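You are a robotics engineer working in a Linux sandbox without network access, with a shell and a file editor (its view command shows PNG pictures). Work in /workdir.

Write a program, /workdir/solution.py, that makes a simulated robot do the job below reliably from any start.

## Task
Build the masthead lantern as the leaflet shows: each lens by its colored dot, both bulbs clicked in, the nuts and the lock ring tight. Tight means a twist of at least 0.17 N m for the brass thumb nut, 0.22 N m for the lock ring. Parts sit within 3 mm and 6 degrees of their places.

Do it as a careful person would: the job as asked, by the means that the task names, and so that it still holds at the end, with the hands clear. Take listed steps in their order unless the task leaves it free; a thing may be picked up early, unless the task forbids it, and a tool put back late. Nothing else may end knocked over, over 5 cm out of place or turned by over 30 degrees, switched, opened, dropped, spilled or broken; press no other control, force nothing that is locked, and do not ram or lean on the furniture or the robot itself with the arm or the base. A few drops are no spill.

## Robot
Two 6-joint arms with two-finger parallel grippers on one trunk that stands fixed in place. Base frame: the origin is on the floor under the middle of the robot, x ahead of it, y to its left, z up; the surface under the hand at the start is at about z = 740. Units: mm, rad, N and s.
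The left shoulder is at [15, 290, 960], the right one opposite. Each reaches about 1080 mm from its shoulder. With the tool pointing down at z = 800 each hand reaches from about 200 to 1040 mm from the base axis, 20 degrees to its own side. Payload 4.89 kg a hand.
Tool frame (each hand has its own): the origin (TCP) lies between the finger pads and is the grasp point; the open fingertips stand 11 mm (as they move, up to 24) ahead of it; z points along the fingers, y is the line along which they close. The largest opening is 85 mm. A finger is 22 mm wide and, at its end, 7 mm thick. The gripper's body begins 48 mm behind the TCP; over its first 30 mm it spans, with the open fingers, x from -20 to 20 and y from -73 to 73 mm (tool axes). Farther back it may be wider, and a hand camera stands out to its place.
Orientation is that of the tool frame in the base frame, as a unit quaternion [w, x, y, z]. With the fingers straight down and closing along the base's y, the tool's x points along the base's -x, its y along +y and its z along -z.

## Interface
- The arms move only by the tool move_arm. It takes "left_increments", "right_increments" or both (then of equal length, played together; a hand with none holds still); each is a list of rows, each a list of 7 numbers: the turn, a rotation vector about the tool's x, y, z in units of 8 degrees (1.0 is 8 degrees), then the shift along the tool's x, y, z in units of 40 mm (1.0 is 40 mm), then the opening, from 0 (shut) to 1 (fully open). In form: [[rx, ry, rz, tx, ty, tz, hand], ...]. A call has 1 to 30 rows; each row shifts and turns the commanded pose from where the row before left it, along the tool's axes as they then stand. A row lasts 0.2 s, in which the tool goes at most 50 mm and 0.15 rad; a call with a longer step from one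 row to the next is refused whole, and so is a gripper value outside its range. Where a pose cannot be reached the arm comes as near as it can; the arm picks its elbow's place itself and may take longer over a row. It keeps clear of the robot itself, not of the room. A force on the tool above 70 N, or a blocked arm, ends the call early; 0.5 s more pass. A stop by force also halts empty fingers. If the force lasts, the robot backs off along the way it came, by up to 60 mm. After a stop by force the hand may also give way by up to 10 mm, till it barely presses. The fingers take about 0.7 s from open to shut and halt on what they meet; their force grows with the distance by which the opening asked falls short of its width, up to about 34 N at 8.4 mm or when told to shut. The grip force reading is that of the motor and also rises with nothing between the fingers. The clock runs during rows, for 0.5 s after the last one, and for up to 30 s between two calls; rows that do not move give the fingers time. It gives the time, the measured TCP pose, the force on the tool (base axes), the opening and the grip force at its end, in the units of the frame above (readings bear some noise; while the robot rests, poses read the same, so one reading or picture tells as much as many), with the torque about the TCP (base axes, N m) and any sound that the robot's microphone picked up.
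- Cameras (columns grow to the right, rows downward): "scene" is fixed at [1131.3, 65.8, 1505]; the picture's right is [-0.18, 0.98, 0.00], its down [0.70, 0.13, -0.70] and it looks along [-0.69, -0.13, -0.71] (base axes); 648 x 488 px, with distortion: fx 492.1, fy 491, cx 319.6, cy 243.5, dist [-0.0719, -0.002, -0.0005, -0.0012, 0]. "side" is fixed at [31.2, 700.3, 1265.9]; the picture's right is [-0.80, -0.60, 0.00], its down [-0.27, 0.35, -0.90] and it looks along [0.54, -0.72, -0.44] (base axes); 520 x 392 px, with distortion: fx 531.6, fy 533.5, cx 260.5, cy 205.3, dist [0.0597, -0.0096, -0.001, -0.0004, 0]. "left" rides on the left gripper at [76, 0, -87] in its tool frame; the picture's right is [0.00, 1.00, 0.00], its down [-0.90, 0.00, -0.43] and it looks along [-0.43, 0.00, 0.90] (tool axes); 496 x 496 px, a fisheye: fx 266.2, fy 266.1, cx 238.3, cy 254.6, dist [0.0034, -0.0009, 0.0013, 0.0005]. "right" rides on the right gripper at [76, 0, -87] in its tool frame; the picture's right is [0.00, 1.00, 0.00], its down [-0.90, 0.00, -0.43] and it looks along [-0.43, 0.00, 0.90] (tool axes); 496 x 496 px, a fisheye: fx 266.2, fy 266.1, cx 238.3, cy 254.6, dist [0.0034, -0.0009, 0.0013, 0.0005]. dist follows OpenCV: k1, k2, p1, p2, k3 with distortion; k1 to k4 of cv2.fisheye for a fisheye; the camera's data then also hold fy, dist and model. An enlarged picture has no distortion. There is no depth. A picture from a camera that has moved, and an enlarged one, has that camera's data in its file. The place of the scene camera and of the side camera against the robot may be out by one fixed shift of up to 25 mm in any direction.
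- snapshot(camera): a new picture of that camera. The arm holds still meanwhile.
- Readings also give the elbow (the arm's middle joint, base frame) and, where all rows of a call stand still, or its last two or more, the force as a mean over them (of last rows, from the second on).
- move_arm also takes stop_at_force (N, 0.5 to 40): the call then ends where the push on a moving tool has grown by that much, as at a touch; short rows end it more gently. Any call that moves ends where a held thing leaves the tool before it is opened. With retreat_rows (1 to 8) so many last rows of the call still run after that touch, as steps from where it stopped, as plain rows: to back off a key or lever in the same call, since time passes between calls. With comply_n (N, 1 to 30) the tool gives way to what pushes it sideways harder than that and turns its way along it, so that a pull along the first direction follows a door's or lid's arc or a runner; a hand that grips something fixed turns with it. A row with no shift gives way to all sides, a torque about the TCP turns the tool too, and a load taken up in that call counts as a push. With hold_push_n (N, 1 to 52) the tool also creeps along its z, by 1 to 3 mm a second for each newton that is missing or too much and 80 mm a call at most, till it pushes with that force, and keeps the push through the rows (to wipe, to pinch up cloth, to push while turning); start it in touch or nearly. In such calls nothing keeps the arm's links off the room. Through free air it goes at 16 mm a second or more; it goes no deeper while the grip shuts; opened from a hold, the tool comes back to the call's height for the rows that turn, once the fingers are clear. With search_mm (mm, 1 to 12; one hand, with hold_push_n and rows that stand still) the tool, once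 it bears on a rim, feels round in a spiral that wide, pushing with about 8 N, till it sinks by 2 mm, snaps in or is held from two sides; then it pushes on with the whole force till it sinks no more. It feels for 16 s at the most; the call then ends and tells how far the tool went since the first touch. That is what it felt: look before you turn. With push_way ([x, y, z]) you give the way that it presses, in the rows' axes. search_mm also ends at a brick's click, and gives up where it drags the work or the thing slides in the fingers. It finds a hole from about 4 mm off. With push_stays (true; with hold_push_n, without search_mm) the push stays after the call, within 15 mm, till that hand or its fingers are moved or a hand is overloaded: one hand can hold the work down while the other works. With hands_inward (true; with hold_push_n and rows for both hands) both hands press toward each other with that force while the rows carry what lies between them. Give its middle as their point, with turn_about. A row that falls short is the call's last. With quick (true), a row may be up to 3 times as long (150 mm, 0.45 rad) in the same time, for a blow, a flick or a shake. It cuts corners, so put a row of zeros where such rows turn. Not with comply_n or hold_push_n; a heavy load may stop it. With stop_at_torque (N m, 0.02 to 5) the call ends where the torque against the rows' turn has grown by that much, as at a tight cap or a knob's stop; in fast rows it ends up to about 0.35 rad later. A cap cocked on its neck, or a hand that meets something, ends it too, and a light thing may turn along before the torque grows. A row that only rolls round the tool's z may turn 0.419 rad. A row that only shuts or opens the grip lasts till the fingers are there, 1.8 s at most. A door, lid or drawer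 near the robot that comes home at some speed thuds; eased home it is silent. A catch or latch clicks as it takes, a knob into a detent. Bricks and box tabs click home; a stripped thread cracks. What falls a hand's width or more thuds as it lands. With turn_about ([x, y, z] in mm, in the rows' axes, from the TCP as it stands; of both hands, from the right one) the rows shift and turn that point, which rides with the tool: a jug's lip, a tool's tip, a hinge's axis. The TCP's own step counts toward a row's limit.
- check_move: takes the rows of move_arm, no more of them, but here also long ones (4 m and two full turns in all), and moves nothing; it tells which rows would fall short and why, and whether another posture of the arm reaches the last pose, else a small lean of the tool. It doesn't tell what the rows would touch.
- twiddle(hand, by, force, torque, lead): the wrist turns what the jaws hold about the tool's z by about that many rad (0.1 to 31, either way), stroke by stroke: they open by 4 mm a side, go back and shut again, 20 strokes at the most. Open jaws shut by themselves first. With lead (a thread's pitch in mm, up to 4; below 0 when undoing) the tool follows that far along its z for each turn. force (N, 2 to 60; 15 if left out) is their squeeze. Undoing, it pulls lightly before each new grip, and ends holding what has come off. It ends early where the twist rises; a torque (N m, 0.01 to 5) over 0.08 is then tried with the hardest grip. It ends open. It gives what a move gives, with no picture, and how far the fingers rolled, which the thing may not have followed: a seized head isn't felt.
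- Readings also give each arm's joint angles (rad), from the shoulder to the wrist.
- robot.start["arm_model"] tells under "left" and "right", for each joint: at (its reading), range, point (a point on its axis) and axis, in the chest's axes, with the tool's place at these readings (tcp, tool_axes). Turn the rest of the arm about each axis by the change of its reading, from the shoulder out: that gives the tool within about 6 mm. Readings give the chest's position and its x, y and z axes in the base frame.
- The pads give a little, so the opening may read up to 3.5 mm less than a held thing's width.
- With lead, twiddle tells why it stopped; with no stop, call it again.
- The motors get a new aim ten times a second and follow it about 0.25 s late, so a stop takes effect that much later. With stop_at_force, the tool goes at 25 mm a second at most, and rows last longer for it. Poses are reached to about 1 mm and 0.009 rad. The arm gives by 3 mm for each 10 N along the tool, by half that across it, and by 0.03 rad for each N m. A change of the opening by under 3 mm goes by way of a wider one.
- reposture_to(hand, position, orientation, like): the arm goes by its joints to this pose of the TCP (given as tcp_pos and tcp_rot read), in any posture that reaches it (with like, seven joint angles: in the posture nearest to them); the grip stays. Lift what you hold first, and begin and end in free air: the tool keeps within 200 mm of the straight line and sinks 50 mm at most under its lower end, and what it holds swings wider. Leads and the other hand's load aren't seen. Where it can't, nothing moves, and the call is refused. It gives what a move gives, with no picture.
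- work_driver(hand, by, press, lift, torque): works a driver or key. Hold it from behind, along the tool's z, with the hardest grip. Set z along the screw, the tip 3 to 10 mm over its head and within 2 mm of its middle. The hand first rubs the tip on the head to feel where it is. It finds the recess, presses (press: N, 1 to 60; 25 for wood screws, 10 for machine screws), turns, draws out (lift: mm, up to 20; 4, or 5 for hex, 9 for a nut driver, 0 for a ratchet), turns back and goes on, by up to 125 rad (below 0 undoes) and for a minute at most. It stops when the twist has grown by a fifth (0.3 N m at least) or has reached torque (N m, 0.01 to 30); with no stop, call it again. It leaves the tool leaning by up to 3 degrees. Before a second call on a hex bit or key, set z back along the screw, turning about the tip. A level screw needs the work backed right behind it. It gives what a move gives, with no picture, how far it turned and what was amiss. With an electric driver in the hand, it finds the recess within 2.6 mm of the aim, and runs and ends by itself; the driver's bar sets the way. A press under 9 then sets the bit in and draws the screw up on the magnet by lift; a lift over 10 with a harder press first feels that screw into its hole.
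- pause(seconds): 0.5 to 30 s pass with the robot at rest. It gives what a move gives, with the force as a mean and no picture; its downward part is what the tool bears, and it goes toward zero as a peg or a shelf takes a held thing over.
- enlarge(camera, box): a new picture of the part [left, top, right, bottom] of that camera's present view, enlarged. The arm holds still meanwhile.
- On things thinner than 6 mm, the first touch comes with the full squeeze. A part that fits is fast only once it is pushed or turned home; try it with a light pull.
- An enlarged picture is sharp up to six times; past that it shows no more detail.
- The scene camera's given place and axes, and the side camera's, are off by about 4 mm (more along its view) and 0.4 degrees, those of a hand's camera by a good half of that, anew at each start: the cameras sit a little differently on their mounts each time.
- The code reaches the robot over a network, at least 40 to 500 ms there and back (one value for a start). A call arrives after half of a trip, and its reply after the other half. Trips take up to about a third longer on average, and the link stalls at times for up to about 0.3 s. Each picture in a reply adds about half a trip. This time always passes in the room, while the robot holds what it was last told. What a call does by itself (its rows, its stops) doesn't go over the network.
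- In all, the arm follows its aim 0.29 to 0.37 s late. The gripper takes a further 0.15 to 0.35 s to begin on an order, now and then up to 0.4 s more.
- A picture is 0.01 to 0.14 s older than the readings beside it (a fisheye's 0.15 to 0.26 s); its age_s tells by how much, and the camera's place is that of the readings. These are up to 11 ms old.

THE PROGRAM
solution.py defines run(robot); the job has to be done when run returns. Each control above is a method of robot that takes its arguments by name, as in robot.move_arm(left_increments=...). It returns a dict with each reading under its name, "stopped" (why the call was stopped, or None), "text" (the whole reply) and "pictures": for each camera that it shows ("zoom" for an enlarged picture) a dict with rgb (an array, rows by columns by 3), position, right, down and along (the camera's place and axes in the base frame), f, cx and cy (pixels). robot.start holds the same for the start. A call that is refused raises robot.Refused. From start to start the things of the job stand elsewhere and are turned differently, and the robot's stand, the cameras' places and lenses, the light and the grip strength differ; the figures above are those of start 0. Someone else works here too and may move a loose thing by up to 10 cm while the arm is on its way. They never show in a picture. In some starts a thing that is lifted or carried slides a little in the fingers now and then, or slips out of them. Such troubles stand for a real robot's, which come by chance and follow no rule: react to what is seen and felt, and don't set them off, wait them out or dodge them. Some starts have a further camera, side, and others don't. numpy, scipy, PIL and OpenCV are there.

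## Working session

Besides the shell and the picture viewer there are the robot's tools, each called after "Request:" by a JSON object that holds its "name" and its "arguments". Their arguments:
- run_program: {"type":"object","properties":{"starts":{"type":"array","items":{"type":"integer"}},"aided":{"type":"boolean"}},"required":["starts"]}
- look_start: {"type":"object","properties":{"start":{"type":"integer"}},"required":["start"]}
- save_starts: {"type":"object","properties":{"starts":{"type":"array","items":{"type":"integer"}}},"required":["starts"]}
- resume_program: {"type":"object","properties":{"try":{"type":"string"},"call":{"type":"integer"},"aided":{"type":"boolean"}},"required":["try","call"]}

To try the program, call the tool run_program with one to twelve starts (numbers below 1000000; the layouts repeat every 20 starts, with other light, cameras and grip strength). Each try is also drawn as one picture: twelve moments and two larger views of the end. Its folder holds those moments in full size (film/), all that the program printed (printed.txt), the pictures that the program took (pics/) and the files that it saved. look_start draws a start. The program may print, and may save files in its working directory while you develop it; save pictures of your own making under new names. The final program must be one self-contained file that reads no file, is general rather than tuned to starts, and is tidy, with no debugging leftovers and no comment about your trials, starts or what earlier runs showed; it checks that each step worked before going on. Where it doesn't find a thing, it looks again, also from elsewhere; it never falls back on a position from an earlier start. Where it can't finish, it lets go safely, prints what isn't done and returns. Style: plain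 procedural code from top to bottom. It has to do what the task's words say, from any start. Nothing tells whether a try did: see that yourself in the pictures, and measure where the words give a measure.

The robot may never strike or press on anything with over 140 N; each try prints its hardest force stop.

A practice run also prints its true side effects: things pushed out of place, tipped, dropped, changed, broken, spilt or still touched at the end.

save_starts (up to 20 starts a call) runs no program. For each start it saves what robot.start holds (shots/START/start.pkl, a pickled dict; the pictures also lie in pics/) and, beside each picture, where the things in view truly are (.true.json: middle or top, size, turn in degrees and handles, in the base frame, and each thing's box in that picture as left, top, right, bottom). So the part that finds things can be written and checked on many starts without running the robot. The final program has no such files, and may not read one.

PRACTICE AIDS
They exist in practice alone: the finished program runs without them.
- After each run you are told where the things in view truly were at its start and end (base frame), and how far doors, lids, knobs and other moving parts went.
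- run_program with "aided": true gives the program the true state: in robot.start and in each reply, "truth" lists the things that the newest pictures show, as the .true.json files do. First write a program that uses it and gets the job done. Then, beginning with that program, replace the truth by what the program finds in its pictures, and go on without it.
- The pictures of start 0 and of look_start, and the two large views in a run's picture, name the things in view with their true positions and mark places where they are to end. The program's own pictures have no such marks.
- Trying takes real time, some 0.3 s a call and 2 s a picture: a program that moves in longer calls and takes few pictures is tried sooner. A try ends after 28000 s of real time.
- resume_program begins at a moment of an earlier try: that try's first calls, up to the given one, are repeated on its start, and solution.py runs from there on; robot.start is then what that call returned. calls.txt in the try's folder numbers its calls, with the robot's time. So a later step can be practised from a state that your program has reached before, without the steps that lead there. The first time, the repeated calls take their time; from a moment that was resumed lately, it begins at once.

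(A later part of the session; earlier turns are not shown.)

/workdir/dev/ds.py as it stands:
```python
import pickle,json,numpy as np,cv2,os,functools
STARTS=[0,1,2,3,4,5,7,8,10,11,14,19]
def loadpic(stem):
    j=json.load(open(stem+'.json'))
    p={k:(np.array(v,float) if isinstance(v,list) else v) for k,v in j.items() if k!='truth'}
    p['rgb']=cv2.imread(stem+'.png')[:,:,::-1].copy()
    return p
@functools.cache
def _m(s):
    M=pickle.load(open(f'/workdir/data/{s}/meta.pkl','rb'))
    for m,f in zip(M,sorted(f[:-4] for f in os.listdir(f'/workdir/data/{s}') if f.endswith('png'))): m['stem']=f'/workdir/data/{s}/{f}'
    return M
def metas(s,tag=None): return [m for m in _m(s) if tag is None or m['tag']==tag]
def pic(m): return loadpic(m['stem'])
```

```bash
cd /workdir && cat dev/src/c_find.py dev/src/d_move.py
```

```text
# ---------------------------------------------------------------- finding parts by colour and outline

COLOUR = {"base": "pale", "wide bulb": "bulb", "screen": "dark", "red lens": "red", "green lens": "green",
          "white lens": "pale", "deck": "dark", "nut": "brass", "slim bulb": "bulb", "seal": "orange",
          "dome": "pale", "lock ring": "pale"}
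MIRRORING_SIDES = ("base", "lock ring", "wide bulb", "slim bulb")

# The ring in which a part's coloured marks lie, and the direction of each colour.
MARKS = {"base": (Solid(46, 69, 21, 21), {"red": DOT_ANGLES["red lens"], "green": DOT_ANGLES["green lens"]}),
         "deck": (Solid(38, 52, 5, 5), {"pale": 0})}


def ramp(value, zero, one):
    return np.clip((value - zero) / (one - zero), 0, 1)


def best_first(matches):
    return sorted(matches, key=lambda match: -match[0])


def colours(view):
    """How well each pixel matches each colour, judged against the table's wood in the same picture."""
    if "colours" not in view:
        red, green, blue = np.moveaxis(np.log(view["smooth"] + 4), 2, 0)
        tones = np.stack([red - green, green - blue, green], -1)
        woody = (abs(tones[..., 0] - 0.26) < 0.2) & (abs(tones[..., 1] - 0.47) < 0.25) & (green > 3.5)
        wood = np.median(tones[woody], 0) if woody.any() else np.float32([0.25, 0.4, 4.6])
        ruddy, yellow, light = np.moveaxis(tones - wood, 2, 0)
        grey = ramp(yellow, -0.12, -0.25) * ramp(abs(ruddy - 0.55 * yellow), 0.25, 0.12)
        pale = grey * ramp(light, -0.65, -0.35)
        brass = ramp(yellow, 0.2, 0.4) * ramp(ruddy - 0.35 * yellow, 0.05, -0.1) * ramp(ruddy, -0.45, -0.3)
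        dark = ramp(light - 0.35 * grey, -0.4, -0.85) * ramp(abs(ruddy), 0.55, 0.4) * ramp(yellow, 0.4, 0.15)
        wood = ramp(np.hypot(ruddy, yellow), 0.24, 0.16) * ramp(light, -0.8, -0.5)
        view["colours"] = {
            "wood": wood, "bare": wood * ramp(np.hypot(*np.gradient(light)), 0.06, 0.03),
            "red": ramp(ruddy, 0.1, 0.35) * ramp(yellow, 0.1, -0.05),
            "green": ramp(ruddy, -0.25, -0.4) * ramp(ruddy - 0.55 * yellow, -0.1, -0.25),
            "orange": ramp(ruddy, 0.28, 0.42) * ramp(yellow, 0.05, 0.2) * ramp(ruddy - 0.5 * yellow, 0, 0.12),
            "pale": pale, "brass": brass, "bulb": np.maximum(pale, 0.5 * brass), "dark": dark}
    return view["colours"]


def from_above(view, image, centre, half, height=TABLE):
    """The image laid on a level plane, at a pixel a mm: rows along x, columns along y."""
    steps = np.arange(-half, half + 1)
    x, y = np.meshgrid(centre[0] + steps, centre[1] + steps, indexing="ij")
    pixels = project(view, np.stack([x, y, np.full(x.shape, height)], -1))
    return sample(image, pixels) * in_picture(view, pixels)


@cache
def resting_poses(name):
    """For each way in which the part can rest (standing first): its poses, turned all round."""
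    standing = [turn(z=angle) for angle in np.linspace(0, 2 * pi, 64, endpoint=False)]
    if name == "screen":
        rests = [standing, [pose @ turn(y=0.12) @ turn(x=pi / 2) for pose in standing]]
    elif name in DOT_ANGLES:
        rests = [standing] + [[pose @ turn(y=side) for pose in standing[:32]] for side in (pi / 2, -pi / 2)]
    elif name in ("base", "deck", "seal"):
        rests = [standing[:1]]
    else:
        rests = [standing[:1], [pose @ turn(y=pi / 2) for pose in standing]]
    return [[shift(*-middle_of(name, pose)[:2], -heights_of(name, pose)[0]) @ pose for pose in poses]
            for poses in rests]


def silhouette(shape, pose, eye, centre, half, height):
    """What the shape covers of a level plane as seen from the eye, drawn as from_above does."""
    drawing = np.zeros((2 * half + 1, 2 * half + 1), np.uint8)
    for solid in shape:
        rays = apply(pose, cross_sections(solid)) - eye
        spots = eye[:2] + rays[..., :2] * (height - eye[2]) / rays[..., 2:] - centre + half
        spots = np.round(16 * spots[..., ::-1]).astype(np.int32)
        is_hollow = 10 < solid.inner < 100
        for piece in [spots[i:i + 2] for i in range(len(spots) - 1)] if is_hollow else [spots]:
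            cv2.fillConvexPoly(drawing, cv2.convexHull(piece.reshape(-1, 2)), 1, shift=4)
    return drawing


def match_outline(name, view, poses, centre, slack, ground=TABLE):
    """The best of the resting poses at its best place within `slack` of the centre, as (score, pose)."""
    half, height = int(1.25 * radius_of(name)) + 6, ground + middle_of(name, poses[0])[2]
    own, wood, bare = (from_above(view, colours(view)[colour], centre, half + slack, height)
                       for colour in (COLOUR[name], "wood", "bare"))
    busy = np.maximum(own, 0.6 * (1 - wood))
    shows_top = name in MIRRORING_SIDES and tilt_of(poses[0]) < 0.5
    if name in MIRRORING_SIDES and not shows_top:
        own = np.maximum(own, 0.8 * (1 - bare))
    # One complex correlation gives the own colour within the outline less the clutter just outside it.
    size = [next_fast_len(len(own))] * 2
    spectrum, matches = fft2(np.complex64(own + 1j * busy), size), []
    for pose in poses:
        pose = shift(*centre, ground) @ pose
        seen_so = pose, view["eye"][:3, 3], centre, half, height
        body = silhouette(SHAPES[name], *seen_so)
        fringe = cv2.dilate(body, cv2.getStructuringElement(cv2.MORPH_ELLIPSE, (7, 7))) - body
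        if shows_top:
            body = silhouette([SHAPES[name][0]._replace(low=SHAPES[name][0].high)], *seen_so)
        pattern = body * np.complex64(1 / (body.sum() + 1)) - fringe * np.complex64(1j / (fringe.sum() + 1))
        scores = ifft2(spectrum * fft2(pattern, size).conj()).real[:2 * slack + 1, :2 * slack + 1]
        row, column = np.unravel_index(scores.argmax(), scores.shape)
        matches.append((scores.max(), shift(row - slack, column - slack) @ pose))
    return best_first(matches)[0]


def turned_by_marks(name, pose, view):
    """The pose turned as the base's dots or the deck's triangle show."""
    ring, marks = MARKS[name]
    angles = radians(np.arange(360))
    points = solid_points(ring, np.arange(ring.inner, ring.outer)[:, None], angles, ring.high)
    pixels = project(view, apply(pose, points))
    pointer = sum((sample(colours(view)[colour], pixels) ** 3 * np.exp(1j * (angles - angle))).sum()
                  for colour, angle in marks.items())
    return pose @ turn(z=np.angle(pointer))


def patches(name, view):
    """The middles of the patches of the part's colour that lie on the table."""
    table = np.zeros(view["rgb"].shape[:2], np.float32)
    plain = cv2.findNonZero(cv2.erode(np.uint8(colours(view)["wood"] > 0.9), np.ones((7, 7))))
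    if plain is not None:
        cv2.fillConvexPoly(table, cv2.convexHull(plain), 1)
    size, half = int(1.4 * radius_of(name)), int(1.1 * view["radius"])
    own, wood = (from_above(view, colours(view)[colour] * table, view["aim"], half, TABLE + 15)
                 for colour in (COLOUR[name], "wood"))
    crowd = cv2.GaussianBlur(own, (0, 0), size / 4) * ramp(cv2.blur(wood, (2 * size, 2 * size)), 0.3, 0.7)
    for _ in range(16):
        _, peak, _, (column, row) = cv2.minMaxLoc(crowd)
        if peak < 0.06:
            return
        cv2.circle(crowd, (column, row), int(0.65 * size) + 3, 0, -1)
        yield view["aim"][:2] + [row - half, column - half]


def distinct(name, matches):
    """The matches (score, pose), best first, without those that lie on a better one."""
    kept = []
    for score, pose in best_first(matches):
        gaps = [norm((middle_of(name, pose) - middle_of(name, other))[:2]) for _, other in kept]
        if score > 0.12 and min(gaps, default=np.inf) > 12 + 0.3 * radius_of(name):
            kept.append((score, pose))
    return kept


def sightings(name, views):
    """Places where the part may be, as (score, pose), best first."""
    size, rough, checked = radius_of(name), [], []
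    for view in views:
        centres = list(patches(name, view))
        for poses in resting_poses(name):
            matches = [match_outline(name, view, poses[::4], centre, int(0.9 * size)) for centre in centres]
            rough += [(*match, view, poses) for match in distinct(name, matches)]
    for _, pose, view, poses in best_first(rough)[:7 + 3 * len(views)]:
        for tried, slack in ((poses[::2], int(0.4 * size)), (poses, 5)):
            score, pose = match_outline(name, view, tried, middle_of(name, pose)[:2], slack)
        pose, shown = fit(name, pose, [view], [0, 0, 0.1, 3, 3, 0], 3.5)
        checked.append((score * (shown + 0.1), pose))
    return distinct(name, checked)


# ---------------------------------------------------------------- moving and looking

DOWN = np.diag([-1.0, 1, -1, 1])
SIDE = {"left": 1, "right": -1}
OTHER = {"left": "right", "right": "left"}
CLEAR = TABLE + 185  # at this height an empty hand passes over the finished lantern
TOUCH = 6  # N

job = SimpleNamespace()  # what is known of the robot and the work; run() sets it up


class Setback(Exception):
    """A step did not work out and may be tried again."""


def ask(control, **arguments):
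    job.reply = {**job.reply, **getattr(job.robot, control)(**arguments)}
    job.clicked = job.clicked or "snap" in job.reply["text"]
    return job.reply


def tool(hand):
    pose = shift(*job.reply[f"{hand}_tcp_pos"])
    pose[:3, :3] = Rotation.from_quat(np.roll(job.reply[f"{hand}_tcp_rot"], -1)).as_matrix()
    return pose


def opening(hand):
    return job.reply[f"{hand}_width"]


def strain(hand, x, y):
    """0 in the middle of the ring that the hand reaches pointing down, 1 at the ring's edges."""
    return abs(np.hypot(x - 60, y - 420 * SIDE[hand]) - 600) / 310


def middle_yaw(hand, pose):
    """The tool's yaw at this place with the last joint in the middle of its range."""
    x, y = pose[0, 3] - 60, pose[1, 3] - 420 * SIDE[hand]
    return np.arctan2(y, x) + SIDE[hand] * np.arcsin(133 / max(np.hypot(x, y), 133))


def wrist_angle(hand, pose):
    return wrap(yaw_of(pose) - middle_yaw(hand, pose))


def steps_along(hand, way, step):
    """Poses a row apart along the way, turning so that the wrist stays within its range."""
    poses = way[:1]
    for start, goal in zip(way, way[1:]):
        first, last = (middle_yaw(hand, pose) + wrist_angle(hand, pose) for pose in (start, goal))
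        lean = rotvec(inv(start) @ turn(z=first - last) @ goal)
        count = int(max(apart(start, goal) / step, (abs(last - first) + norm(lean)) / 0.145)) + 1
        for share in np.arange(1, count + 1) / count:
            pose = turn(z=share * (last - first)) @ start @ turn(*share * lean)
            pose[:3, 3] = (1 - share) * start[:3, 3] + share * goal[:3, 3]
            poses.append(pose)
    return poses


def play(hand, changes, **options):
    """Plays changes of the tool's pose as rows; gives why they were stopped, or None."""
    rows = [np.r_[rotvec(change) / radians(8), change[:3, 3] / 40, job.opening[hand] / 85].tolist()
            for change in changes]
    for first in range(0, len(rows), 30):
        stopped = ask("move_arm", **{f"{hand}_increments": rows[first:first + 30]}, **options)["stopped"]
        if hand in job.holds and opening(hand) < job.holds[hand].width / 2:
            raise Setback(f"the {job.holds.pop(hand).name} slipped out of the fingers")
        if stopped:
            return stopped
    return None


def move(hand, way, step=40, **options):
    poses = steps_along(hand, [tool(hand), *way], step)
    return play(hand, [inv(a) @ b for a, b in zip(poses, poses[1:])] + [shift()], **options)


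def lifted(hand, pose):
    """The pose, raised if need be so that the hand and its load pass over the parts and the lantern."""
    height = CLEAR
    if hand in job.holds:
        hold = job.holds[hand]
        gap = norm(pose[:2, 3] - job.lantern[:2, 3]) - 72 - radius_of(hold.name)
        foot = TABLE + 74 + (lantern_height() - 60) * ramp(gap, 70, 15)
        height = foot + pose[2, 3] - heights_of(hold.name, pose @ hold.pose)[0]
    return shift(z=max(0, height - pose[2, 3])) @ pose


def travel(hand, goal):
    """Goes up, across and down. Long ways sideways keep near the robot, away from the leaflet."""
    way = [tool(hand), goal]
    near, far = sorted(way, key=lambda pose: pose[0, 3])
    back = far[0, 3] - max(near[0, 3], 600)
    if back > 30 and abs(far[1, 3] - near[1, 3]) > 200 and min(near[2, 3], far[2, 3]) < 1000:
        way.insert(1, shift(-back) @ far)
    way = [lifted(hand, pose) for pose in steps_along(hand, [lifted(hand, pose) for pose in way], 36)]
    if stopped := move(hand, [*way, goal], 45):
        raise Setback(f"the {hand} arm was stopped: {stopped}")


def servo(hand, goal, point=(0, 0, 0), tolerance=0.4):
    """Corrects the hand until a point that rides with the tool is where the goal puts it."""
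    for attempt in range(12):
        now = tool(hand)
        error = apply(goal, point) - apply(now, point)
        is_askew = attempt < 3 and norm(rotvec(inv(now) @ goal)) > 0.008
        if norm(error * [1, 1, 0.6]) < tolerance + 0.04 * attempt and not is_askew:
            return
        share = 1 if norm(error) > 1.5 else 0.75
        if move(hand, [goal if is_askew else shift(*share * error) @ now], 3, stop_at_force=TOUCH):
            break
    raise Setback(f"the {hand} hand did not get to its place")


def approach(hand, goal, point=(0, 0, 0), tolerance=0.4):
    """Goes straight to the goal, slowly and ready to stop at a touch."""
    if move(hand, [goal @ shift(z=-3)], 5, stop_at_force=TOUCH):
        raise Setback(f"something is in the way of the {hand} hand")
    servo(hand, goal, point, tolerance)


def press(hand, force, distance, **options):
    """Lets the hand sink straight down, by about that distance at most, until it bears with the force."""
    lowest = tool(hand)[2, 3] - distance
    for _ in range(3):
        before = tool(hand)
        rows = int(np.clip((before[2, 3] - lowest) / (0.35 * force) + 5, 7, 30))
        stopped = play(hand, [shift()] * rows, hold_push_n=force, push_way=(-before[2, :3]).tolist(), **options)
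        height, bears = tool(hand)[2, 3], job.reply[f"{hand}_ft_force"][2] > 0.6 * force
        if stopped or options or before[2, 3] - height < 1 or height < lowest + (2 if bears else -6):
            return


def set_opening(hand, millimetres):
    job.opening[hand] = millimetres
    play(hand, [shift()] * 2)


def park(hand):
    if hand in job.at_work:
        travel(hand, shift(420, 50 + 550 * SIDE[hand], 1000) @ DOWN)
        job.at_work.remove(hand)


def use(hand):
    park(OTHER[hand])
    job.at_work.add(hand)


def look(hand, aim, radius):
    """An enlarged view from the hand's camera of all within the radius about the aim."""
    lens = job.robot.start["pictures"][hand]
    x, y, z = apply(inv(tool(hand) @ job.mount[hand]), aim)
    aside = max(np.hypot(x, y), 1e-6)
    middle = np.array([x, y]) * lens["f"] * np.arctan2(aside, z) / aside + [lens["cx"], lens["cy"]]
    size = min(lens["rgb"].shape[:2])
    half = min(lens["f"] * np.arctan2(radius, norm([x, y, z])), size / 2)
    middle = np.clip(middle, half, size - half)
    zoom = ask("enlarge", camera=hand, box=np.r_[middle - half, middle + half].astype(int).tolist())["pictures"]["zoom"]
    return {"rgb": zoom["rgb"], "smooth": cv2.GaussianBlur(np.float32(zoom["rgb"]), (0, 0), 0.8),
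            "eye": tool(hand) @ job.mount[hand], "f": zoom["f"], "centre": np.array([zoom["cx"], zoom["cy"]]),
            "tool": tool(hand), "opening": opening(hand), "aim": np.array(aim), "radius": radius}


def look_down(hand, spot, radius, height=CLEAR):
    """A view from straight above a spot on the table."""
    use(hand)
    travel(hand, shift(spot[0] + NOMINAL_MOUNT[0, 3], spot[1], height) @ DOWN)
    return look(hand, [*spot[:2], TABLE], radius)


def survey(ahead, aside, radius):
    """Views of the whole table, each hand going out and back over its own half."""
    views = []
    for hand in sorted(SIDE, key=lambda hand: hand not in job.at_work):
        for row, y in enumerate(aside):
            for x in ahead[::-1] if row % 2 else ahead:
                views.append(look_down(hand, (x, 110 + SIDE[hand] * y), radius, 1070))
    return views
```

```bash
cd /workdir && cat dev/src/e_task.py
```

```text
# ---------------------------------------------------------------- the lantern and its parts

# Held from above, a part is `width` wide and has the fingertips `tip` over its foot. Its foot
# meets the lantern at the height `entry`, and `force` (N) pushes it down to `seat`.
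Part = namedtuple("Part", "width tip entry seat force")
PARTS = {"wide bulb": Part(18.5, 18, 33.5, 21, 8),
         "screen": Part(2.8, 26, 77.5, 14, 5),
         **{lens: Part(6, 26, 62, 14, 5) for lens in DOT_ANGLES},
         "deck": Part(48, 9, 77.5, 62.3, 6),
         "nut": Part(23.3, 3, 77.5, 74, 4),
         "slim bulb": Part(15.8, 21, 107.3, 92.5, 12),
         "seal": Part(47.2, 1.5, 107.3, 91.7, 7),
         "dome": Part(41.2, 18, 107.3, 99.8, 6),
         "lock ring": Part(57, 5, 139, 90.8, 5)}

# A threaded part's pitch, the height of its foot when tight, and the twist (N m) that it is given.
Thread = namedtuple("Thread", "pitch tight torque")
THREADS = {"nut": Thread(1, 67.5, 0.25), "lock ring": Thread(2, 84.5, 0.3)}

# The leaflet's steps: each part and its place on the base.
AT_STUDS = [turn(z=angle) @ shift(STUD_CIRCLE) @ turn(z=pi) for angle in STUD_ANGLES]
STEPS = [("wide bulb", shift()),
         *[("screen", place) for place in AT_STUDS],
         *[(lens, turn(z=angle) @ shift(54)) for lens, angle in DOT_ANGLES.items()],
         ("deck", shift()),
         *[("nut", place) for place in AT_STUDS],
         *[(name, shift()) for name in ("slim bulb", "seal", "dome", "lock ring")]]


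def is_wall(name):
    return name == "screen" or name in DOT_ANGLES


def seat_of(name, place):
    return job.lantern @ place @ shift(z=THREADS[name].tight if name in THREADS else PARTS[name].seat)


def built():
    return [("base", job.lantern)] + [(name, seat_of(name, place)) for name, place in STEPS[:job.done]]


def lantern_height():
    return max(heights_of(name, pose)[1] for name, pose in built()) - TABLE


def in_the_way(name):
    """What may hide the edges of a part of the lantern: the parts built in and those held."""
    parts = built() + [(hold.name, tool(hand) @ hold.pose) for hand, hold in job.holds.items()]
    return [(SHAPES[other], pose) for other, pose in parts if other != name]


def landmark():
    """The part by which the lantern is seen from above, and its pose."""
    return [part for part in built() if part[0] in MARKS][-1]


def track_lantern(views, extra=()):
    """Follows a small shift of the lantern; tells whether it was seen."""
    name, guess = landmark()
    others = [*in_the_way(name), *extra]
    pose, shown = best_fit(name, near(name, guess), views, [0, 0, 0.05, 3, 3, 0], 3, others, enough=0.55)
    if shown > 0.4:
        job.lantern = pose @ inv(guess) @ job.lantern
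    return shown > 0.4


def find_lantern(hand, spot):
    """Looks for the lantern about a spot; tells whether it was found."""
    name, before = landmark()
    ground = before[2, 3]
    for radius, slack in ((190, 115), (110, 20)):
        view = look_down(hand, spot, radius, CLEAR + 80)
        pose = match_outline(name, view, [shift()], spot[:2], slack, ground)[1]
        spot = pose[:2, 3]
    job.lantern = turned_by_marks(name, pose, view) @ inv(before) @ job.lantern
    return track_lantern([view])


def calibrate(hand):
    """Measures how the camera sits on the hand, by looking at the base from several sides."""
    use(hand)
    views = []
    for yaw, lean, aside, height in ((-120, 0, 0, 220), (0, 0, -100, 230), (0, -25, 0, 230), (0, 0, 0, 310),
                                     (0, 25, 0, 280), (0, 0, 100, 230), (120, 0, 0, 220)):
        middle = apply(job.lantern, [0, 0, 25])
        pose = shift(*middle) @ turn(z=radians(yaw)) @ DOWN @ turn(y=radians(lean))
        move(hand, [lifted(hand, pose @ shift(0.27 * height - 76, aside, 87 - height))] * 2)
        views.append(look(hand, middle, 88))
    result = fit_mount(views, job.lantern)
    if result:
        job.mount[hand], job.lantern = result
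    return bool(result)


def get_bearings():
    """Surveys the table, finds the base and calibrates both cameras on it."""
    job.views = survey(*SURVEYS[0])
    for _, pose in sightings("base", job.views)[:2]:
        hand = choose_hand(pose[:2, 3])
        if find_lantern(hand, pose[:2, 3]) and calibrate(hand) and calibrate(OTHER[hand]):
            return
    raise Setback("the base was not found")


# ---------------------------------------------------------------- finding a loose part

# Where the camera goes (ahead, aside) and the radius that it takes in: a quick and a close survey.
SURVEYS = [((390, 680), (140, 420), 210), ((320, 540, 760), (100, 310, 520), 150)]
Sighting = namedtuple("Sighting", "score pose spot")


def choose_hand(*spots):
    """The hand that best reaches all the spots; if neither does, the one that best reaches the first."""
    strains = {hand: max(strain(hand, *spot[:2]) for spot in spots) for hand in SIDE}
    if min(strains.values()) > 1 and len(spots) > 1:
        return choose_hand(spots[0])
    return min(SIDE, key=lambda hand: max(strains[hand], 0.7) + 0.02 * (hand not in job.at_work))


def loose_sightings(name, views, least):
    """Sightings away from the lantern, best first; a spot counts less for each try that failed there."""
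    found = []
    for score, pose in sightings(name, views):
        spot = middle_of(name, pose)[:2]
        score *= 0.8 ** sum(norm(spot - other) < 12 for other in job.tried_spots)
        if score > least and norm(spot - job.lantern[:2, 3]) > 72:
            found.append(Sighting(score, pose, spot))
    return best_first(found)


def likely_spots(name):
    """Where to look for the part: where it was seen so far, then where fresh surveys show it."""
    yield from job.tried_spots[-1:]
    for plan in [None, *SURVEYS]:
        if plan:
            job.views, job.leads = survey(*plan), {}
        if name not in job.leads:
            job.leads[name] = [sighting.spot for sighting in loose_sightings(name, job.views, 0.12)[:5]]
        while job.leads[name]:
            yield job.leads[name].pop(0)


def find(name, target):
    """Gives the hand to fetch the part with, the part's pose and a view of it from straight above."""
    for spot in likely_spots(name):
        for _ in range(3):
            hand = choose_hand(spot, target)
            view = look_down(hand, spot, radius_of(name) + 40)
            found = loose_sightings(name, [view], 0.25)
            if found and norm(found[0].spot - spot) < 25:
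                job.tried_spots.append(found[0].spot)
                return hand, turned_by_marks(name, found[0].pose, view) if name in MARKS else found[0].pose, view
            found = found or loose_sightings(name, [look(hand, view["aim"], radius_of(name) + 110)], 0.25)
            if not found:
                break
            spot = found[0].spot
    job.tried_spots.clear()
    raise Setback(f"no {name} was found")


def measure(name, pose, above, close):
    """The part's exact pose from the view from above and a close, slanting one."""
    ray = above["eye"][:3, 3] - middle_of(name, pose)
    guesses, doubt = [shift(*ray * rise / ray[2]) @ pose for rise in (0, 7, 14)], [0, 0, 0.1, 2, 2, 4]
    if tilt_of(pose) > 0.5:
        guesses += [guess @ upside_down(name) for guess in guesses]
        doubt = [0.2, 0.2, 0.2, 3, 3, 4]
    pose, _ = best_fit(name, guesses, [above, close], doubt, 4)
    pose, _ = best_fit(name, near(name, pose), [above, close], doubt, 3)
    foot = heights_of(name, pose)[0] - TABLE
    pose, shown = fit(name, shift(z=-foot * (foot < 3)) @ pose, [close], [0, 0, 0.03, 1, 1, 0], 1.5)
    if shown < 0.45:
        raise Setback(f"the {name} is not where it was seen")
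    return pose


def free_spot(hand):
    """A roomy spot of bare table that both hands reach."""
    def roomiest(view):
        half = int(view["radius"])
        bare = np.uint8(from_above(view, colours(view)["bare"], view["aim"], half) > 0.5)
        room = cv2.distanceTransform(np.pad(bare, 1), cv2.DIST_L2, 5)[1:-1, 1:-1]
        x, y = np.mgrid[-half:half + 1, -half:half + 1] + view["aim"][:2, None, None]
        merit = np.minimum(room, 100) - 100 * ramp(np.maximum(strain("left", x, y), strain("right", x, y)), 0.7, 1.1)
        return merit.max(), x.flat[merit.argmax()], y.flat[merit.argmax()]

    _, *spot = max(roomiest(view) for view in job.views)
    _, *spot = roomiest(look_down(hand, spot, 200, 1050))
    return np.array(spot)


# ---------------------------------------------------------------- gripping

# A grip is the tool's pose in the part's frame and the part's width there. For a lying part,
# `taking` is the pose with which the other hand takes it over from the part's top.
Grip = namedtuple("Grip", "pose width cost taking", defaults=(0.0, None))
Hold = namedtuple("Hold", "name pose width rest")  # pose: in the tool's frame; rest: where to put it down
PLAY = 11  # by how much the fingers open beyond a part's width


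def from_top(name, place, tip, lean=0.0):
    return place @ shift(z=tip) @ DOWN @ turn(y=lean) @ shift(z=-tip_ahead(PARTS[name].width))


def standing_grips(name):
    if name == "screen":
        places = [(shift(21), 0), (shift(30), 0.1), (shift(21) @ turn(z=pi), 0.15)]
    elif name in DOT_ANGLES:
        places = [(along_lens(along) @ turn(z=side), abs(along) / 4)
                  for along in (0, 0.35, -0.35) for side in (pi / 2, -pi / 2)]
    else:
        places = [(turn(z=yaw), 0) for yaw in radians(np.arange(0, 360, 15))]
    return [Grip(from_top(name, place, PARTS[name].tip), PARTS[name].width, cost) for place, cost in places]


def lying_grips(name, pose):
    """Grips from above, square to the part's axis, that leave its top free for the other hand."""
    down = -pose[2, :3] * [1, 1, 0] / norm(pose[2, :2])
    if name == "screen":
        ways = [((3, 0, 24), (-1, 0, 0), 47.5, 0, from_top(name, shift(29), 33, 0.4)),
                ((18, 0, 16), (0, 0, -1), 48.5, 0.1, from_top(name, shift(21), 33))]
    elif name in DOT_ANGLES:
        ways = [((-4, 20 * side, 23.8), (0, side, 0), 47.5, 0,
                 from_top(name, along_lens(-0.25 * side) @ turn(z=-side * pi / 2), 32, 0.4))
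                for side in (1, -1)]
    else:
        height, width, tip = {"wide bulb": (0.5, 14.5, 20), "slim bulb": (3, 10.5, 22), "nut": (-4.5, 23.3, 9.5),
                              "dome": (9, 47.5, 23), "lock ring": (-1, 57, 13)}[name]
        ways = [((0, 0, height), (0, 0, -1), width, 0, from_top(name, turn(z=np.arctan2(-down[1], -down[0])), tip))]
    grips = []
    for flip in [shift(), upside_down(name)] if is_wall(name) else [shift()]:
        for point, camera_side, width, cost, taking in ways:
            point = apply(flip, point)
            depth = min(8, apply(pose, point)[2] - heights_of(name, pose)[0] - 0.7)
            grip = shift(*point) @ aligning([down, flip[:3, :3] @ camera_side], [[0, 0, 1], [1, 0, 0]])
            grips.append(Grip(grip @ shift(z=depth - tip_ahead(width)), width, cost, flip @ taking))
    return grips


def meeting_pose(giver, giving, taking):
    """The part's pose for the hand-over: beside the lantern, each hand leaning in from its own side."""
    a, b = giving[:3, 2], taking[:3, 2]
    spot = shift(480, job.lantern[1, 3] - np.copysign(200, job.lantern[1, 3]), CLEAR - 20)
    return spot @ aligning([[0, 0, -1], [0, SIDE[giver], 0]], [a + b, b - a])


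def choose_grip(hand, name, pose, view, seat):
    """The grip with the most room for the fingers and an easy turn of the wrist."""
    half, centre, ground = 100, middle_of(name, pose)[:2], heights_of(name, pose)[0]
    own = cv2.dilate(silhouette(SHAPES[name], pose, view["eye"][:3, 3], centre, half, ground), np.ones((6, 6)))
    clutter = np.float32(from_above(view, 1 - colours(view)["bare"], centre, half, ground) * (1 - own))

    def cluttered(at, xs, ys):
        x, y = np.meshgrid(np.linspace(*xs, 12), np.r_[np.linspace(*ys, 12), -np.linspace(*ys, 12)])
        spots = apply(at, np.stack([x, y, np.full(x.shape, 22)], -1))[..., :2] - centre + half
        return sample(clutter, spots[..., ::-1]).mean()

    def cost(grip):
        at, edge = pose @ grip.pose, grip.width / 2
        wrists = [wrist_angle(hand, at)]
        if grip.taking is not None:
            meeting = meeting_pose(hand, grip.pose, grip.taking)
            wrists += [1.2 * yaw_of(meeting @ grip.pose), 1.2 * yaw_of(meeting @ grip.taking)]
        elif is_wall(name) or name == "deck":
            wrists.append(wrist_angle(hand, seat @ grip.pose))
        failures = sum(apart(at, other) < 6 and abs(at[:3, 1] @ other[:3, 1]) > 0.9 for other in job.tried_grips)
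        return (grip.cost + 0.3 * failures + 0.01 * norm(wrists) + 5 * ramp(max(np.abs(wrists)), 2.8, 3.1)
                + 2 * cluttered(at, (-12, 12), (edge, edge + 15)) + 0.5 * cluttered(at, (-18, 18), (edge, edge + 24))
                + 0.1 * cluttered(at, (-20, 20), (edge + 24, 75)) + 0.015 * norm(rotvec(inv(at) @ tool(hand)))
                + 0.1 * ramp((at @ NOMINAL_MOUNT)[0, 3], 650, 850))

    return min(standing_grips(name) if tilt_of(pose) < 0.5 else lying_grips(name, pose), key=cost)


def poise(hand, name, pose, grip):
    """Readies the fingers for the grip; gives the tool's pose from which to go in."""
    job.opening[hand] = grip.width + PLAY
    goal = pose @ grip.pose
    return goal @ shift(z=goal[2, 3] - heights_of(name, pose)[1] - 60)


def close_on(hand, name, pose, grip, rest):
    """Goes down the tool's axis to the grip and shuts the fingers."""
    try:
        approach(hand, pose @ grip.pose, (0, 0, 20), 0.6)
        set_opening(hand, 0)
        if abs(opening(hand) - grip.width) > 1.6:
            raise Setback(f"the fingers did not close on the {name}")
    except Setback:
        set_opening(hand, grip.width + PLAY)
        move(hand, [tool(hand) @ shift(z=-40)], 8)
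        raise
    in_hand = inv(tool(hand)) @ pose
    x, _, z = apply(in_hand @ grip.pose, [0, 0, 20])
    job.holds[hand] = Hold(name, shift(x, 0, z - 20) @ inv(grip.pose), grip.width, rest)


def check_hold(hand, guesses, doubt):
    """Looks at how the part sits in the fingers; the guesses are changes to what is known of that."""
    hold, at = job.holds[hand], tool(hand)
    view = look(hand, middle_of(hold.name, at @ hold.pose), radius_of(hold.name) + 12)
    pose, shown = best_fit(hold.name, [at @ guess @ hold.pose for guess in guesses], [view], doubt, 2, (), at @ shift(z=12))
    if shown < 0.3:
        raise Setback(f"the {hold.name} sits askew in the fingers")
    return inv(at) @ pose


def release(hand):
    set_opening(hand, job.holds.pop(hand).width + PLAY)
    move(hand, [tool(hand) @ shift(z=-35)], 7)


def put_down(hand):
    hold = job.holds[hand]
    goal = hold.rest @ inv(hold.pose)
    travel(hand, shift(z=50) @ goal)
    if not move(hand, [shift(z=10) @ goal], 5, stop_at_force=TOUCH):
        press(hand, 2, 10)
    release(hand)
    job.tried_spots = [middle_of(hold.name, hold.rest)[:2]]


def hand_over(giver, taking, spot):
    """The other hand takes the part by its top and stands it on the spot."""
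    taker, hold = OTHER[giver], job.holds[giver]
    grip = Grip(taking, PARTS[hold.name].width)
    travel(giver, meeting_pose(giver, inv(hold.pose), taking) @ inv(hold.pose))
    pose = tool(giver) @ hold.pose
    job.at_work.add(taker)
    job.opening[taker] = grip.width + PLAY
    move(taker, [pose @ taking @ shift(z=-160), *[pose @ taking @ shift(z=-50)] * 2], 30)
    views = [look(hand, middle_of(hold.name, pose), radius_of(hold.name) + 15) for hand in SIDE]
    hands = [(hand_shape(opening(hand)), tool(hand)) for hand in SIDE]
    pose, _ = fit(hold.name, pose, views, [0.01, 0.15, 0.01, 3, 0.5, 3], 5, hands, tool(giver) @ shift(z=18))
    try:
        close_on(taker, hold.name, pose, grip, shift(*spot, TABLE) @ turn(z=-yaw_of(taking)))
        release(giver)
    finally:
        empty = giver if taker in job.holds else taker
        move(empty, [tool(empty) @ shift(z=-120)])
        park(empty)
    put_down(taker)


def fetch(name, seat):
    """Gets the part, upright, into a hand that reaches its seat; gives that hand."""
    for _ in range(4):
        hand, pose, above = find(name, seat[:2, 3])
        is_lying = tilt_of(pose) > 0.5
        spot = free_spot(hand) if is_lying or strain(hand, *seat[:2, 3]) > 1 else None
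        grip = choose_grip(hand, name, pose, above, seat)
        travel(hand, poise(hand, name, pose, grip))
        pose = measure(name, pose, above, look(hand, middle_of(name, pose), radius_of(name) + 20))
        grip, before = choose_grip(hand, name, pose, above, seat), job.opening[hand]
        goal = poise(hand, name, pose, grip)
        if apart(goal, tool(hand)) > 6 or norm(rotvec(inv(goal) @ tool(hand))) > 0.15 or job.opening[hand] != before:
            move(hand, [goal] * 3, 10)
        job.tried_grips.append(pose @ grip.pose)
        close_on(hand, name, pose, grip, pose)
        job.tried_grips.clear()
        if not is_lying:
            in_hand = check_hold(hand, [shift(x) for x in (0, -4, 4)], [0, 0, 0, 2, 0.2, 0])
            if apart(in_hand, job.holds[hand].pose) > 1.5:
                release(hand)
                raise Setback(f"the {name} moved as the fingers closed")
        move(hand, [shift(z=15) @ tool(hand)], 5)
        if spot is None:
            return hand
        if is_lying:
            hand_over(hand, grip.taking, spot)
        else:
            job.holds[hand] = job.holds[hand]._replace(rest=shift(*spot, TABLE) @ turn(z=-yaw_of(grip.pose)))
            put_down(hand)
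    raise Setback(f"the {name} does not stay upright")


# ---------------------------------------------------------------- building


def aim_at_seat(hand, name, place):
    """The part's pose on its seat, a round one turned so that the wrist is at ease."""
    seat = job.lantern @ place @ shift(z=PARTS[name].seat)
    if is_wall(name) or name == "deck":
        return seat
    return seat @ turn(z=-yaw_of(seat @ inv(job.holds[hand].pose)))


def line_up(hand, name, place):
    """Carries the part over its seat and looks at both; gives the tool's pose with the part seated."""
    over = lifted(hand, aim_at_seat(hand, name, place) @ inv(job.holds[hand].pose))
    travel(hand, over @ shift(-90, 0, -40) if name == "deck" else over)
    view = look(hand, apply(landmark()[1], [0, 0, 20]), 90)
    if not track_lantern([view]):
        put_down(hand)
        find_lantern(hand, job.lantern[:2, 3])
        raise Setback("the lantern is not where it was")
    seat = aim_at_seat(hand, name, place)
    if name == "nut":
        stud, shown = fit("stud", job.lantern @ place, [view], [0, 0, 0, 0.7, 0.7, 0], 1.6, in_the_way("base"))
        if shown > 0.4:
            seat[:2, 3] = stud[:2, 3]
    in_hand = check_hold(hand, [shift(z=z) for z in (0, 3.5, 7)], [0, 0.03 * is_wall(name), 0, 0.2, 0.05, 2])
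    job.holds[hand] = job.holds[hand]._replace(pose=in_hand)
    return seat @ inv(in_hand)


def insert(hand, name, place):
    """Pushes the held part down on its seat; if it stops short, draws it out and lines it up anew."""
    part = PARTS[name]
    depth = part.entry + 5 - part.seat
    for attempt in range(3):
        goal = line_up(hand, name, place)
        move(hand, [lifted(hand, goal)], 15)
        job.clicked = False
        try:
            approach(hand, shift(z=depth) @ goal, job.holds[hand].pose[:3, 3])
        except Setback:
            pass
        else:
            for options in [{}] + [{"search_mm": 3}] * (attempt > 0):
                press(hand, part.force, tool(hand)[2, 3] - goal[2, 3], **options)
                if job.clicked if name.endswith("bulb") else abs(tool(hand)[2, 3] - goal[2, 3]) < 2.5:
                    return
        move(hand, [lifted(hand, tool(hand))], 5)
    raise Setback(f"the {name} does not go down on its seat")


def tighten(hand, name):
    thread, width = THREADS[name], job.holds.pop(hand).width
    for _ in range(6):
        stopped = ask("twiddle", hand=hand, by=31, lead=thread.pitch, force=15, torque=thread.torque)["stopped"]
        if stopped:
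            break
    set_opening(hand, width + PLAY)
    move(hand, [tool(hand) @ shift(z=-35)], 7)


def is_seated(hand, name, place):
    """Looks at the lantern from two sides; tells whether the part sits in its place."""
    views = []
    for aside in (-20, 130):
        middle = apply(landmark()[1], [0, 0, 30])
        travel(hand, shift(middle[0] + 20, middle[1] + aside * SIDE[hand], CLEAR + 20) @ DOWN)
        views.append(look(hand, middle, 90))
    extra = [(SHAPES[name], seat_of(name, place))]
    if not track_lantern(views, extra) and not find_lantern(hand, job.lantern[:2, 3]):
        return False
    seat = seat_of(name, place)
    guesses = [shift(z=rise) @ seat for rise in (0, 4, 8)]
    pose, shown = best_fit(name, guesses, views, [0, 0, 0.01, 1, 1, 3], 2, in_the_way(name), enough=0.75)
    return shown > 0.3 and apart(pose, seat) < 3


def build_in(name, place):
    hand = fetch(name, seat_of(name, place))
    insert(hand, name, place)
    if name in THREADS:
        tighten(hand, name)
    else:
        release(hand)
    if not is_seated(hand, name, place):
        print("not seen seated", name)


def empty_hands():
    for hand in list(job.holds):
        with suppress(Setback):
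            put_down(hand)


def persist(step, *arguments):
    """Does a step, and after a setback frees the hands and begins it again; tells whether it worked."""
    job.tried_spots, job.tried_grips = [], []
    for _ in range(8):
        try:
            step(*arguments)
            return True
        except (Setback, job.robot.Refused) as setback:
            print(f"Setback: {setback}.")
            empty_hands()
    return False


def run(robot):
    vars(job).update(robot=robot, reply=robot.start, opening=dict.fromkeys(SIDE, 85), at_work=set(SIDE), holds={},
                     mount=dict.fromkeys(SIDE, NOMINAL_MOUNT), lantern=shift(z=TABLE), done=0, leads={}, clicked=False)
    if persist(get_bearings):
        while job.done < len(STEPS) and persist(build_in, *STEPS[job.done]):
            job.done += 1
    for hand in SIDE:
        with suppress(Setback):
            park(hand)
    missing = [name for name, _ in STEPS[job.done:]]
    print(f"Not done: {', '.join(missing)}." if missing else "The lantern is built.")
```

```bash
cd /workdir; cat dev/hooks.py dev/lab.py dev/ed.py dev/build.sh sm lg sv py
```

```text
# ======== development hooks
import sys as _sys, pickle as _pickle, time as _time, traceback as _tb
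np.set_printoptions(precision=1,suppress=True,linewidth=220)
_D=dict(n=0,views=[],fits=[],old=None,log=None)
_STD=('time_s','left_','right_','chest','left joints','right joints','truth','stopped','hardest','stops so')
_NAME={'lantern base':'base','light screen':'screen','lantern deck':'deck','seal ring':'seal','lens dome':'dome','brass thumb nut':'nut'}
def _w(*a):
    _print(*a,file=_D['log'],flush=True)
_print=print
def print(*a):
    _w('PRINT',*a)
    if not str(a[0]).startswith('Setback'): _print(*a)
    elif job.reply['time_s']-_D['t0']>_D.get('cap',450): raise _Abort()
class _Abort(BaseException): pass
def _stack(k=4):
    n=[f.name for f in _tb.extract_stack()[:-2] if f.name[0] not in '<_' and f.name not in('play','ask','run','persist','build_in','look','fit','best_fit')]
    return '/'.join(n[-k:])
_ask=ask
def ask(control,**kw):
    r=_ask(control,**kw);_D['n']+=1
    if control!='enlarge':
        h=kw.get('hand') or ('left' if 'left_increments' in kw else 'right');T=tool(h)
        extra=[l for l in r['text'].split('\n') if not l.startswith(_STD)]
        _w(_D['n'],'t%.0f'%r['time_s'],_stack(3),h[0],T[:3,3],'y%.1f'%np.degrees(yaw_of(T)),'F',r[h+'_ft_force'],'Mz',r[h+'_moment'][2],'w',r[h+'_width'],('STOP '+r['stopped']) if r['stopped'] else '',extra or '')
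    tr=r.get('truth');old=_D['old']
    if tr and old and len(tr)==len(old):
        held=[h.name for h in job.holds.values()]
        for a,b in zip(old,tr):
            if (norm(np.subtract(a['centre'],b['centre']))>2.5 or abs(a['tilt']-b['tilt'])>3) and not (_NAME.get(a['name'],a['name']) in held and min(norm(tool(h)[:3,3]-b['centre']) for h in SIDE)<50):
                _w('   MOVED',a['name'],a['centre'],a['yaw'],'->',b['centre'],b['yaw'],b['tilt'])
    if tr: _D['old']=tr
    return r
_look=look
def look(hand,aim,radius):
    v=_look(hand,aim,radius);v['k']=len(_D['views'])
    _D['views'].append({**{k:x for k,x in v.items() if k not in('rgb','smooth')},'hand':hand,'by':_stack(),'truth':job.reply.get('truth'),'done':job.done,'lantern':job.lantern,'n':_D['n'],'holds':{h:tuple(x) for h,x in job.holds.items()}})
    _w(_D['n'],'  VIEW',v['k'],_stack(3))
    return v
def _err(name,pose):
    tr=[t for t in job.reply.get('truth') or [] if _NAME.get(t['name'],t['name'])==name]
    if not tr: return ''
    m=middle_of(name,pose);t=min(tr,key=lambda t:norm(m-t['centre']))
    return f"err {m-t['centre']} tilt {np.degrees(tilt_of(pose)):.1f}/{t['tilt']}"
_fit=fit
def fit(name,guess,views,doubt,reach=3.0,others=(),about=None):
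    pose,q=_fit(name,guess,views,doubt,reach,others,about);by=_stack(2)
    if 'sightings' not in by and 'fit_mount' not in by:
        _D['fits'].append(dict(name=name,guess=guess,views=[v['k'] for v in views],doubt=doubt,reach=reach,others=[([tuple(x) for x in s],p) for s,p in others],about=about,by=by,pose=pose,q=q))
        _w('     FIT',by,name,'q%.2f'%q,pose[:3,3],'y%.1f'%np.degrees(yaw_of(pose)),'d',pose[:3,3]-guess[:3,3],_err(name,pose))
    return pose,q
_sightings=sightings
def sightings(name,views,*a,**k):
    K=_sightings(name,views,*a,**k)
    _w('     SIGHT',name,len(views),' | '.join(f"{q:.2f} {middle_of(name,T)[:2].round()} {_err(name,T)}" for q,T in K[:4]))
    return K
_persist=persist
def persist(step,*a):
    _w('STEP',job.done,a[0] if a else '','t',job.reply['time_s'],'cpu %.0f'%_time.process_time())
    _D.setdefault('jobs',{})[_D['n']]=_pickle.dumps({k:v for k,v in vars(job).items() if k in('mount','lantern','done','opening','at_work')})
    _D['t0']=job.reply['time_s']
    return _persist(step,*a)
_run=run
def run(robot):
    _D['log']=open('log.txt','w')
    try: _run(robot)
    except _Abort: print('ABORTED at step',job.done)
    except BaseException: _w(_tb.format_exc());raise
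    finally:
        _w('END t',job.reply['time_s'],'cpu %.0f'%_time.process_time())
        _pickle.dump({k:_D.get(k) for k in('views','fits','jobs')},open('meta.pkl','wb'))
import sys,glob; sys.path.insert(0,'/workdir/dev')
from ds import *; from mont import mont
np.set_printoptions(precision=2,suppress=True,linewidth=200)
for _f in sorted(glob.glob('/workdir/dev/src/*.py')): exec(compile(open(_f).read(),_f,'exec'))
def given(p):
    E=np.eye(4);E[:3,:3]=Rotation.from_matrix(np.stack([p['right'],p['down'],p['along']],1)).as_matrix();E[:3,3]=p['position'];return E
CAL=pickle.load(open('/workdir/dev/cal.pkl','rb')) if os.path.exists('/workdir/dev/cal.pkl') else {}
def mkview(s,m,cal=True):
    p=pic(m);T=np.eye(4);T[:3,3],T[:3,:3]=m['tcp']
    v=dict(rgb=p['rgb'],f=p['f'],centre=np.array([p['cx'],p['cy']]),tool=T,opening=m['w'],hand=m['h'],eye=given(p),given=given(p))
    v['smooth']=cv2.GaussianBlur(v['rgb'].astype(np.float32),(0,0),0.8)
    if cal and (s,m['h']) in CAL: v['eye']=T@CAL[s,m['h']]
    if m['tag']=='survey': v['aim']=np.r_[T[0,3]-76,T[1,3],740];v['radius']=210
    return v
NAME={'lantern base':'base','light screen':'screen','lantern deck':'deck','seal ring':'seal','lens dome':'dome','brass thumb nut':'nut'}
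def tpose(t):
    n=NAME.get(t['name'],t['name']);a=radians(t['yaw']);T=shift(*t['centre'][:2],t['foot_top_z'][0])
    if n in('base','deck'): return n,T@turn(z=a-pi/2)
    if n=='screen': return n,T@turn(z=a+pi)@shift(-18)
    if n.endswith('lens'): return n,T@turn(z=a)@shift((31 if 'white' in n else 23)/2-2.9)
    return n,T
def overlay(v,items,others=(),scale=2,crop=True,size=None):
    im=cv2.resize(v['rgb'],None,fx=scale,fy=scale,interpolation=cv2.INTER_CUBIC);allu=[]
    for n,T in items:
        P,D=visible_edges(n,T,v,others)
        if not len(P): continue
        mt=match_edges(v,T,P,D,0.8);e=misfit(v,T,P,mt);q=mt[2]*np.exp(-(e/.7)**2)
        u=(project(v,apply(T,P))+.5)*scale-.5;allu.append(u)
        for (x,y),k in zip(u,q): cv2.circle(im,(int(x*16),int(y*16)),14,(0,255,255) if k>.5 else (255,0,255),-1,cv2.LINE_AA,4)
    if crop and allu:
        u=np.vstack(allu);c=(u.min(0)+u.max(0))/2;r=int((u.max(0)-u.min(0)).max()/2+25)
        im=cv2.getRectSubPix(im,(2*r,2*r),(float(c[0]),float(c[1])))
    return cv2.resize(im,(size,size),interpolation=cv2.INTER_AREA if size<len(im) else cv2.INTER_CUBIC) if size else im
@functools.cache
def R(run):
    d=glob.glob(f'/workdir/runs/{run}')[0];M=pickle.load(open(d+'/meta.pkl','rb'))
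    fs=sorted(glob.glob(d+'/pics/*_zoom.png'),key=lambda f:int(os.path.basename(f).split('_')[0]))
    if len(fs)!=len(M['views']): print('picture count',len(fs),len(M['views']))
    for v,f in zip(M['views'],fs): v['file']=f
    return M
def V(run,k):
    v=dict(R(run)['views'][k]);v['rgb']=cv2.imread(v['file'])[:,:,::-1].copy();v['smooth']=cv2.GaussianBlur(np.float32(v['rgb']),(0,0),0.8);return v
def truths(v,name): return [t for t in v['truth'] if NAME.get(t['name'],t['name'])==name]
def terr(v,name,T):
    t=min(truths(v,name),key=lambda t:norm(middle_of(name,T)-t['centre']))
    return np.r_[middle_of(name,T)-t['centre'],np.degrees(wrap(yaw_of(T)-yaw_of(tpose(t)[1])))*(is_wall(name) or name in MARKS)*(t['tilt']<20),np.degrees(tilt_of(T))-t['tilt']].round(1)
def oth(f): return [([Solid(*x) for x in s],p) for s,p in f['others']]
def sub(f,*pairs):
    import glob
    p=glob.glob(f'/workdir/dev/src/{f}*.py')[0] if len(f)==1 else f;s=open(p).read()
    for a,b in zip(pairs[::2],pairs[1::2]):
        assert s.count(a)==1,(s.count(a),a);s=s.replace(a,b)
    open(p,'w').write(s)
def fun(f,name,new):
    import glob,re
    p=glob.glob(f'/workdir/dev/src/{f}*.py')[0];s=open(p).read()
    m=re.search(r'^def '+name+r'\(.*?(?=^\S|\Z)',s,re.S|re.M);assert m,name
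    i=m.start();j=re.search(r'\n(?=\S)|\Z',s[i:]).end()+i
    s=s[:i]+(new.strip('\n')+('\n\n\n' if j<len(s) or f!='e' else '\n') if new else '')+s[j:]
    open(p,'w').write(s)
#!/bin/sh
# usage: build.sh [final | extra files...]
cd /workdir
if [ "$1" = final ]; then cat dev/src/*.py > solution.py; else cat dev/src/*.py "$@" dev/hooks.py > solution.py; fi
python3 -c "import solution" && rm -rf __pycache__ && wc -l solution.py
#!/bin/sh
# sm RUNPREFIX : summary of setbacks per start
for d in /workdir/runs/$1*; do echo "== $(basename $d) $(grep ^END $d/log.txt)"; awk '/^STEP/{s=$2} /^PRINT/{sub(/PRINT (Setback: )?/,"");print "  " s ": " $0}' $d/log.txt | cut -c1-130 | uniq -c | sed -E 's/^ +1 +/  /'; done
#!/bin/sh
# lg RUN STEP [exclude-regex] : compact log of one step
awk "/^STEP/{on=(\$2==$2)} on" /workdir/runs/$1*/log.txt | grep -vE "${3:-servo/move}" | sed -E 's/ +/ /g; s/\[ /[/g; s/ \]/]/g; s/ tilt 0.0\/0//g; s/\/move / /; s/ Mz [-0-9.]+//; s/stopped in row [0-9]+ \([a-z]+ hand\): //; s/out of reach, approached as far as the arm can//; s/the force on the tool changed.*/FORCE/; /press|STOP/!s/ F \[[^]]*\]//' | cut -c1-${W:-170}
#!/bin/sh
# sv RUN scale k... : show views (with the best fit drawn if k ends in f)
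exec /workdir/py - "$@" <<'P'
from lab import *
run=sys.argv[1];ims=[]
for a in sys.argv[3:]:
    if 'start' in a: run=a;continue
    k=int(a.rstrip('f'));v=V(run,k);im=v['rgb']
    if a.endswith('f'):
        F=[f for f in R(run)['fits'] if k in f['views']];f=max([f for f in F if f['name']==F[-1]['name']],key=lambda f:f['q'])
        im=overlay(v,[(f['name'],f['pose'])],oth(f),2,False,496)
    im=cv2.resize(im,(496,496));cv2.putText(im,a,(5,25),0,.8,(255,255,255),2);ims.append(im)
mont(ims,'/workdir/tmp/a.png',max(1,int(3.7/float(sys.argv[2]))),float(sys.argv[2]))
P
#!/bin/sh
rm -f /workdir/tmp/a.png
OMP_NUM_THREADS=1 OPENBLAS_NUM_THREADS=1 PYTHONPATH=$PYTHONPATH:/workdir/dev exec python3 "$@"
```

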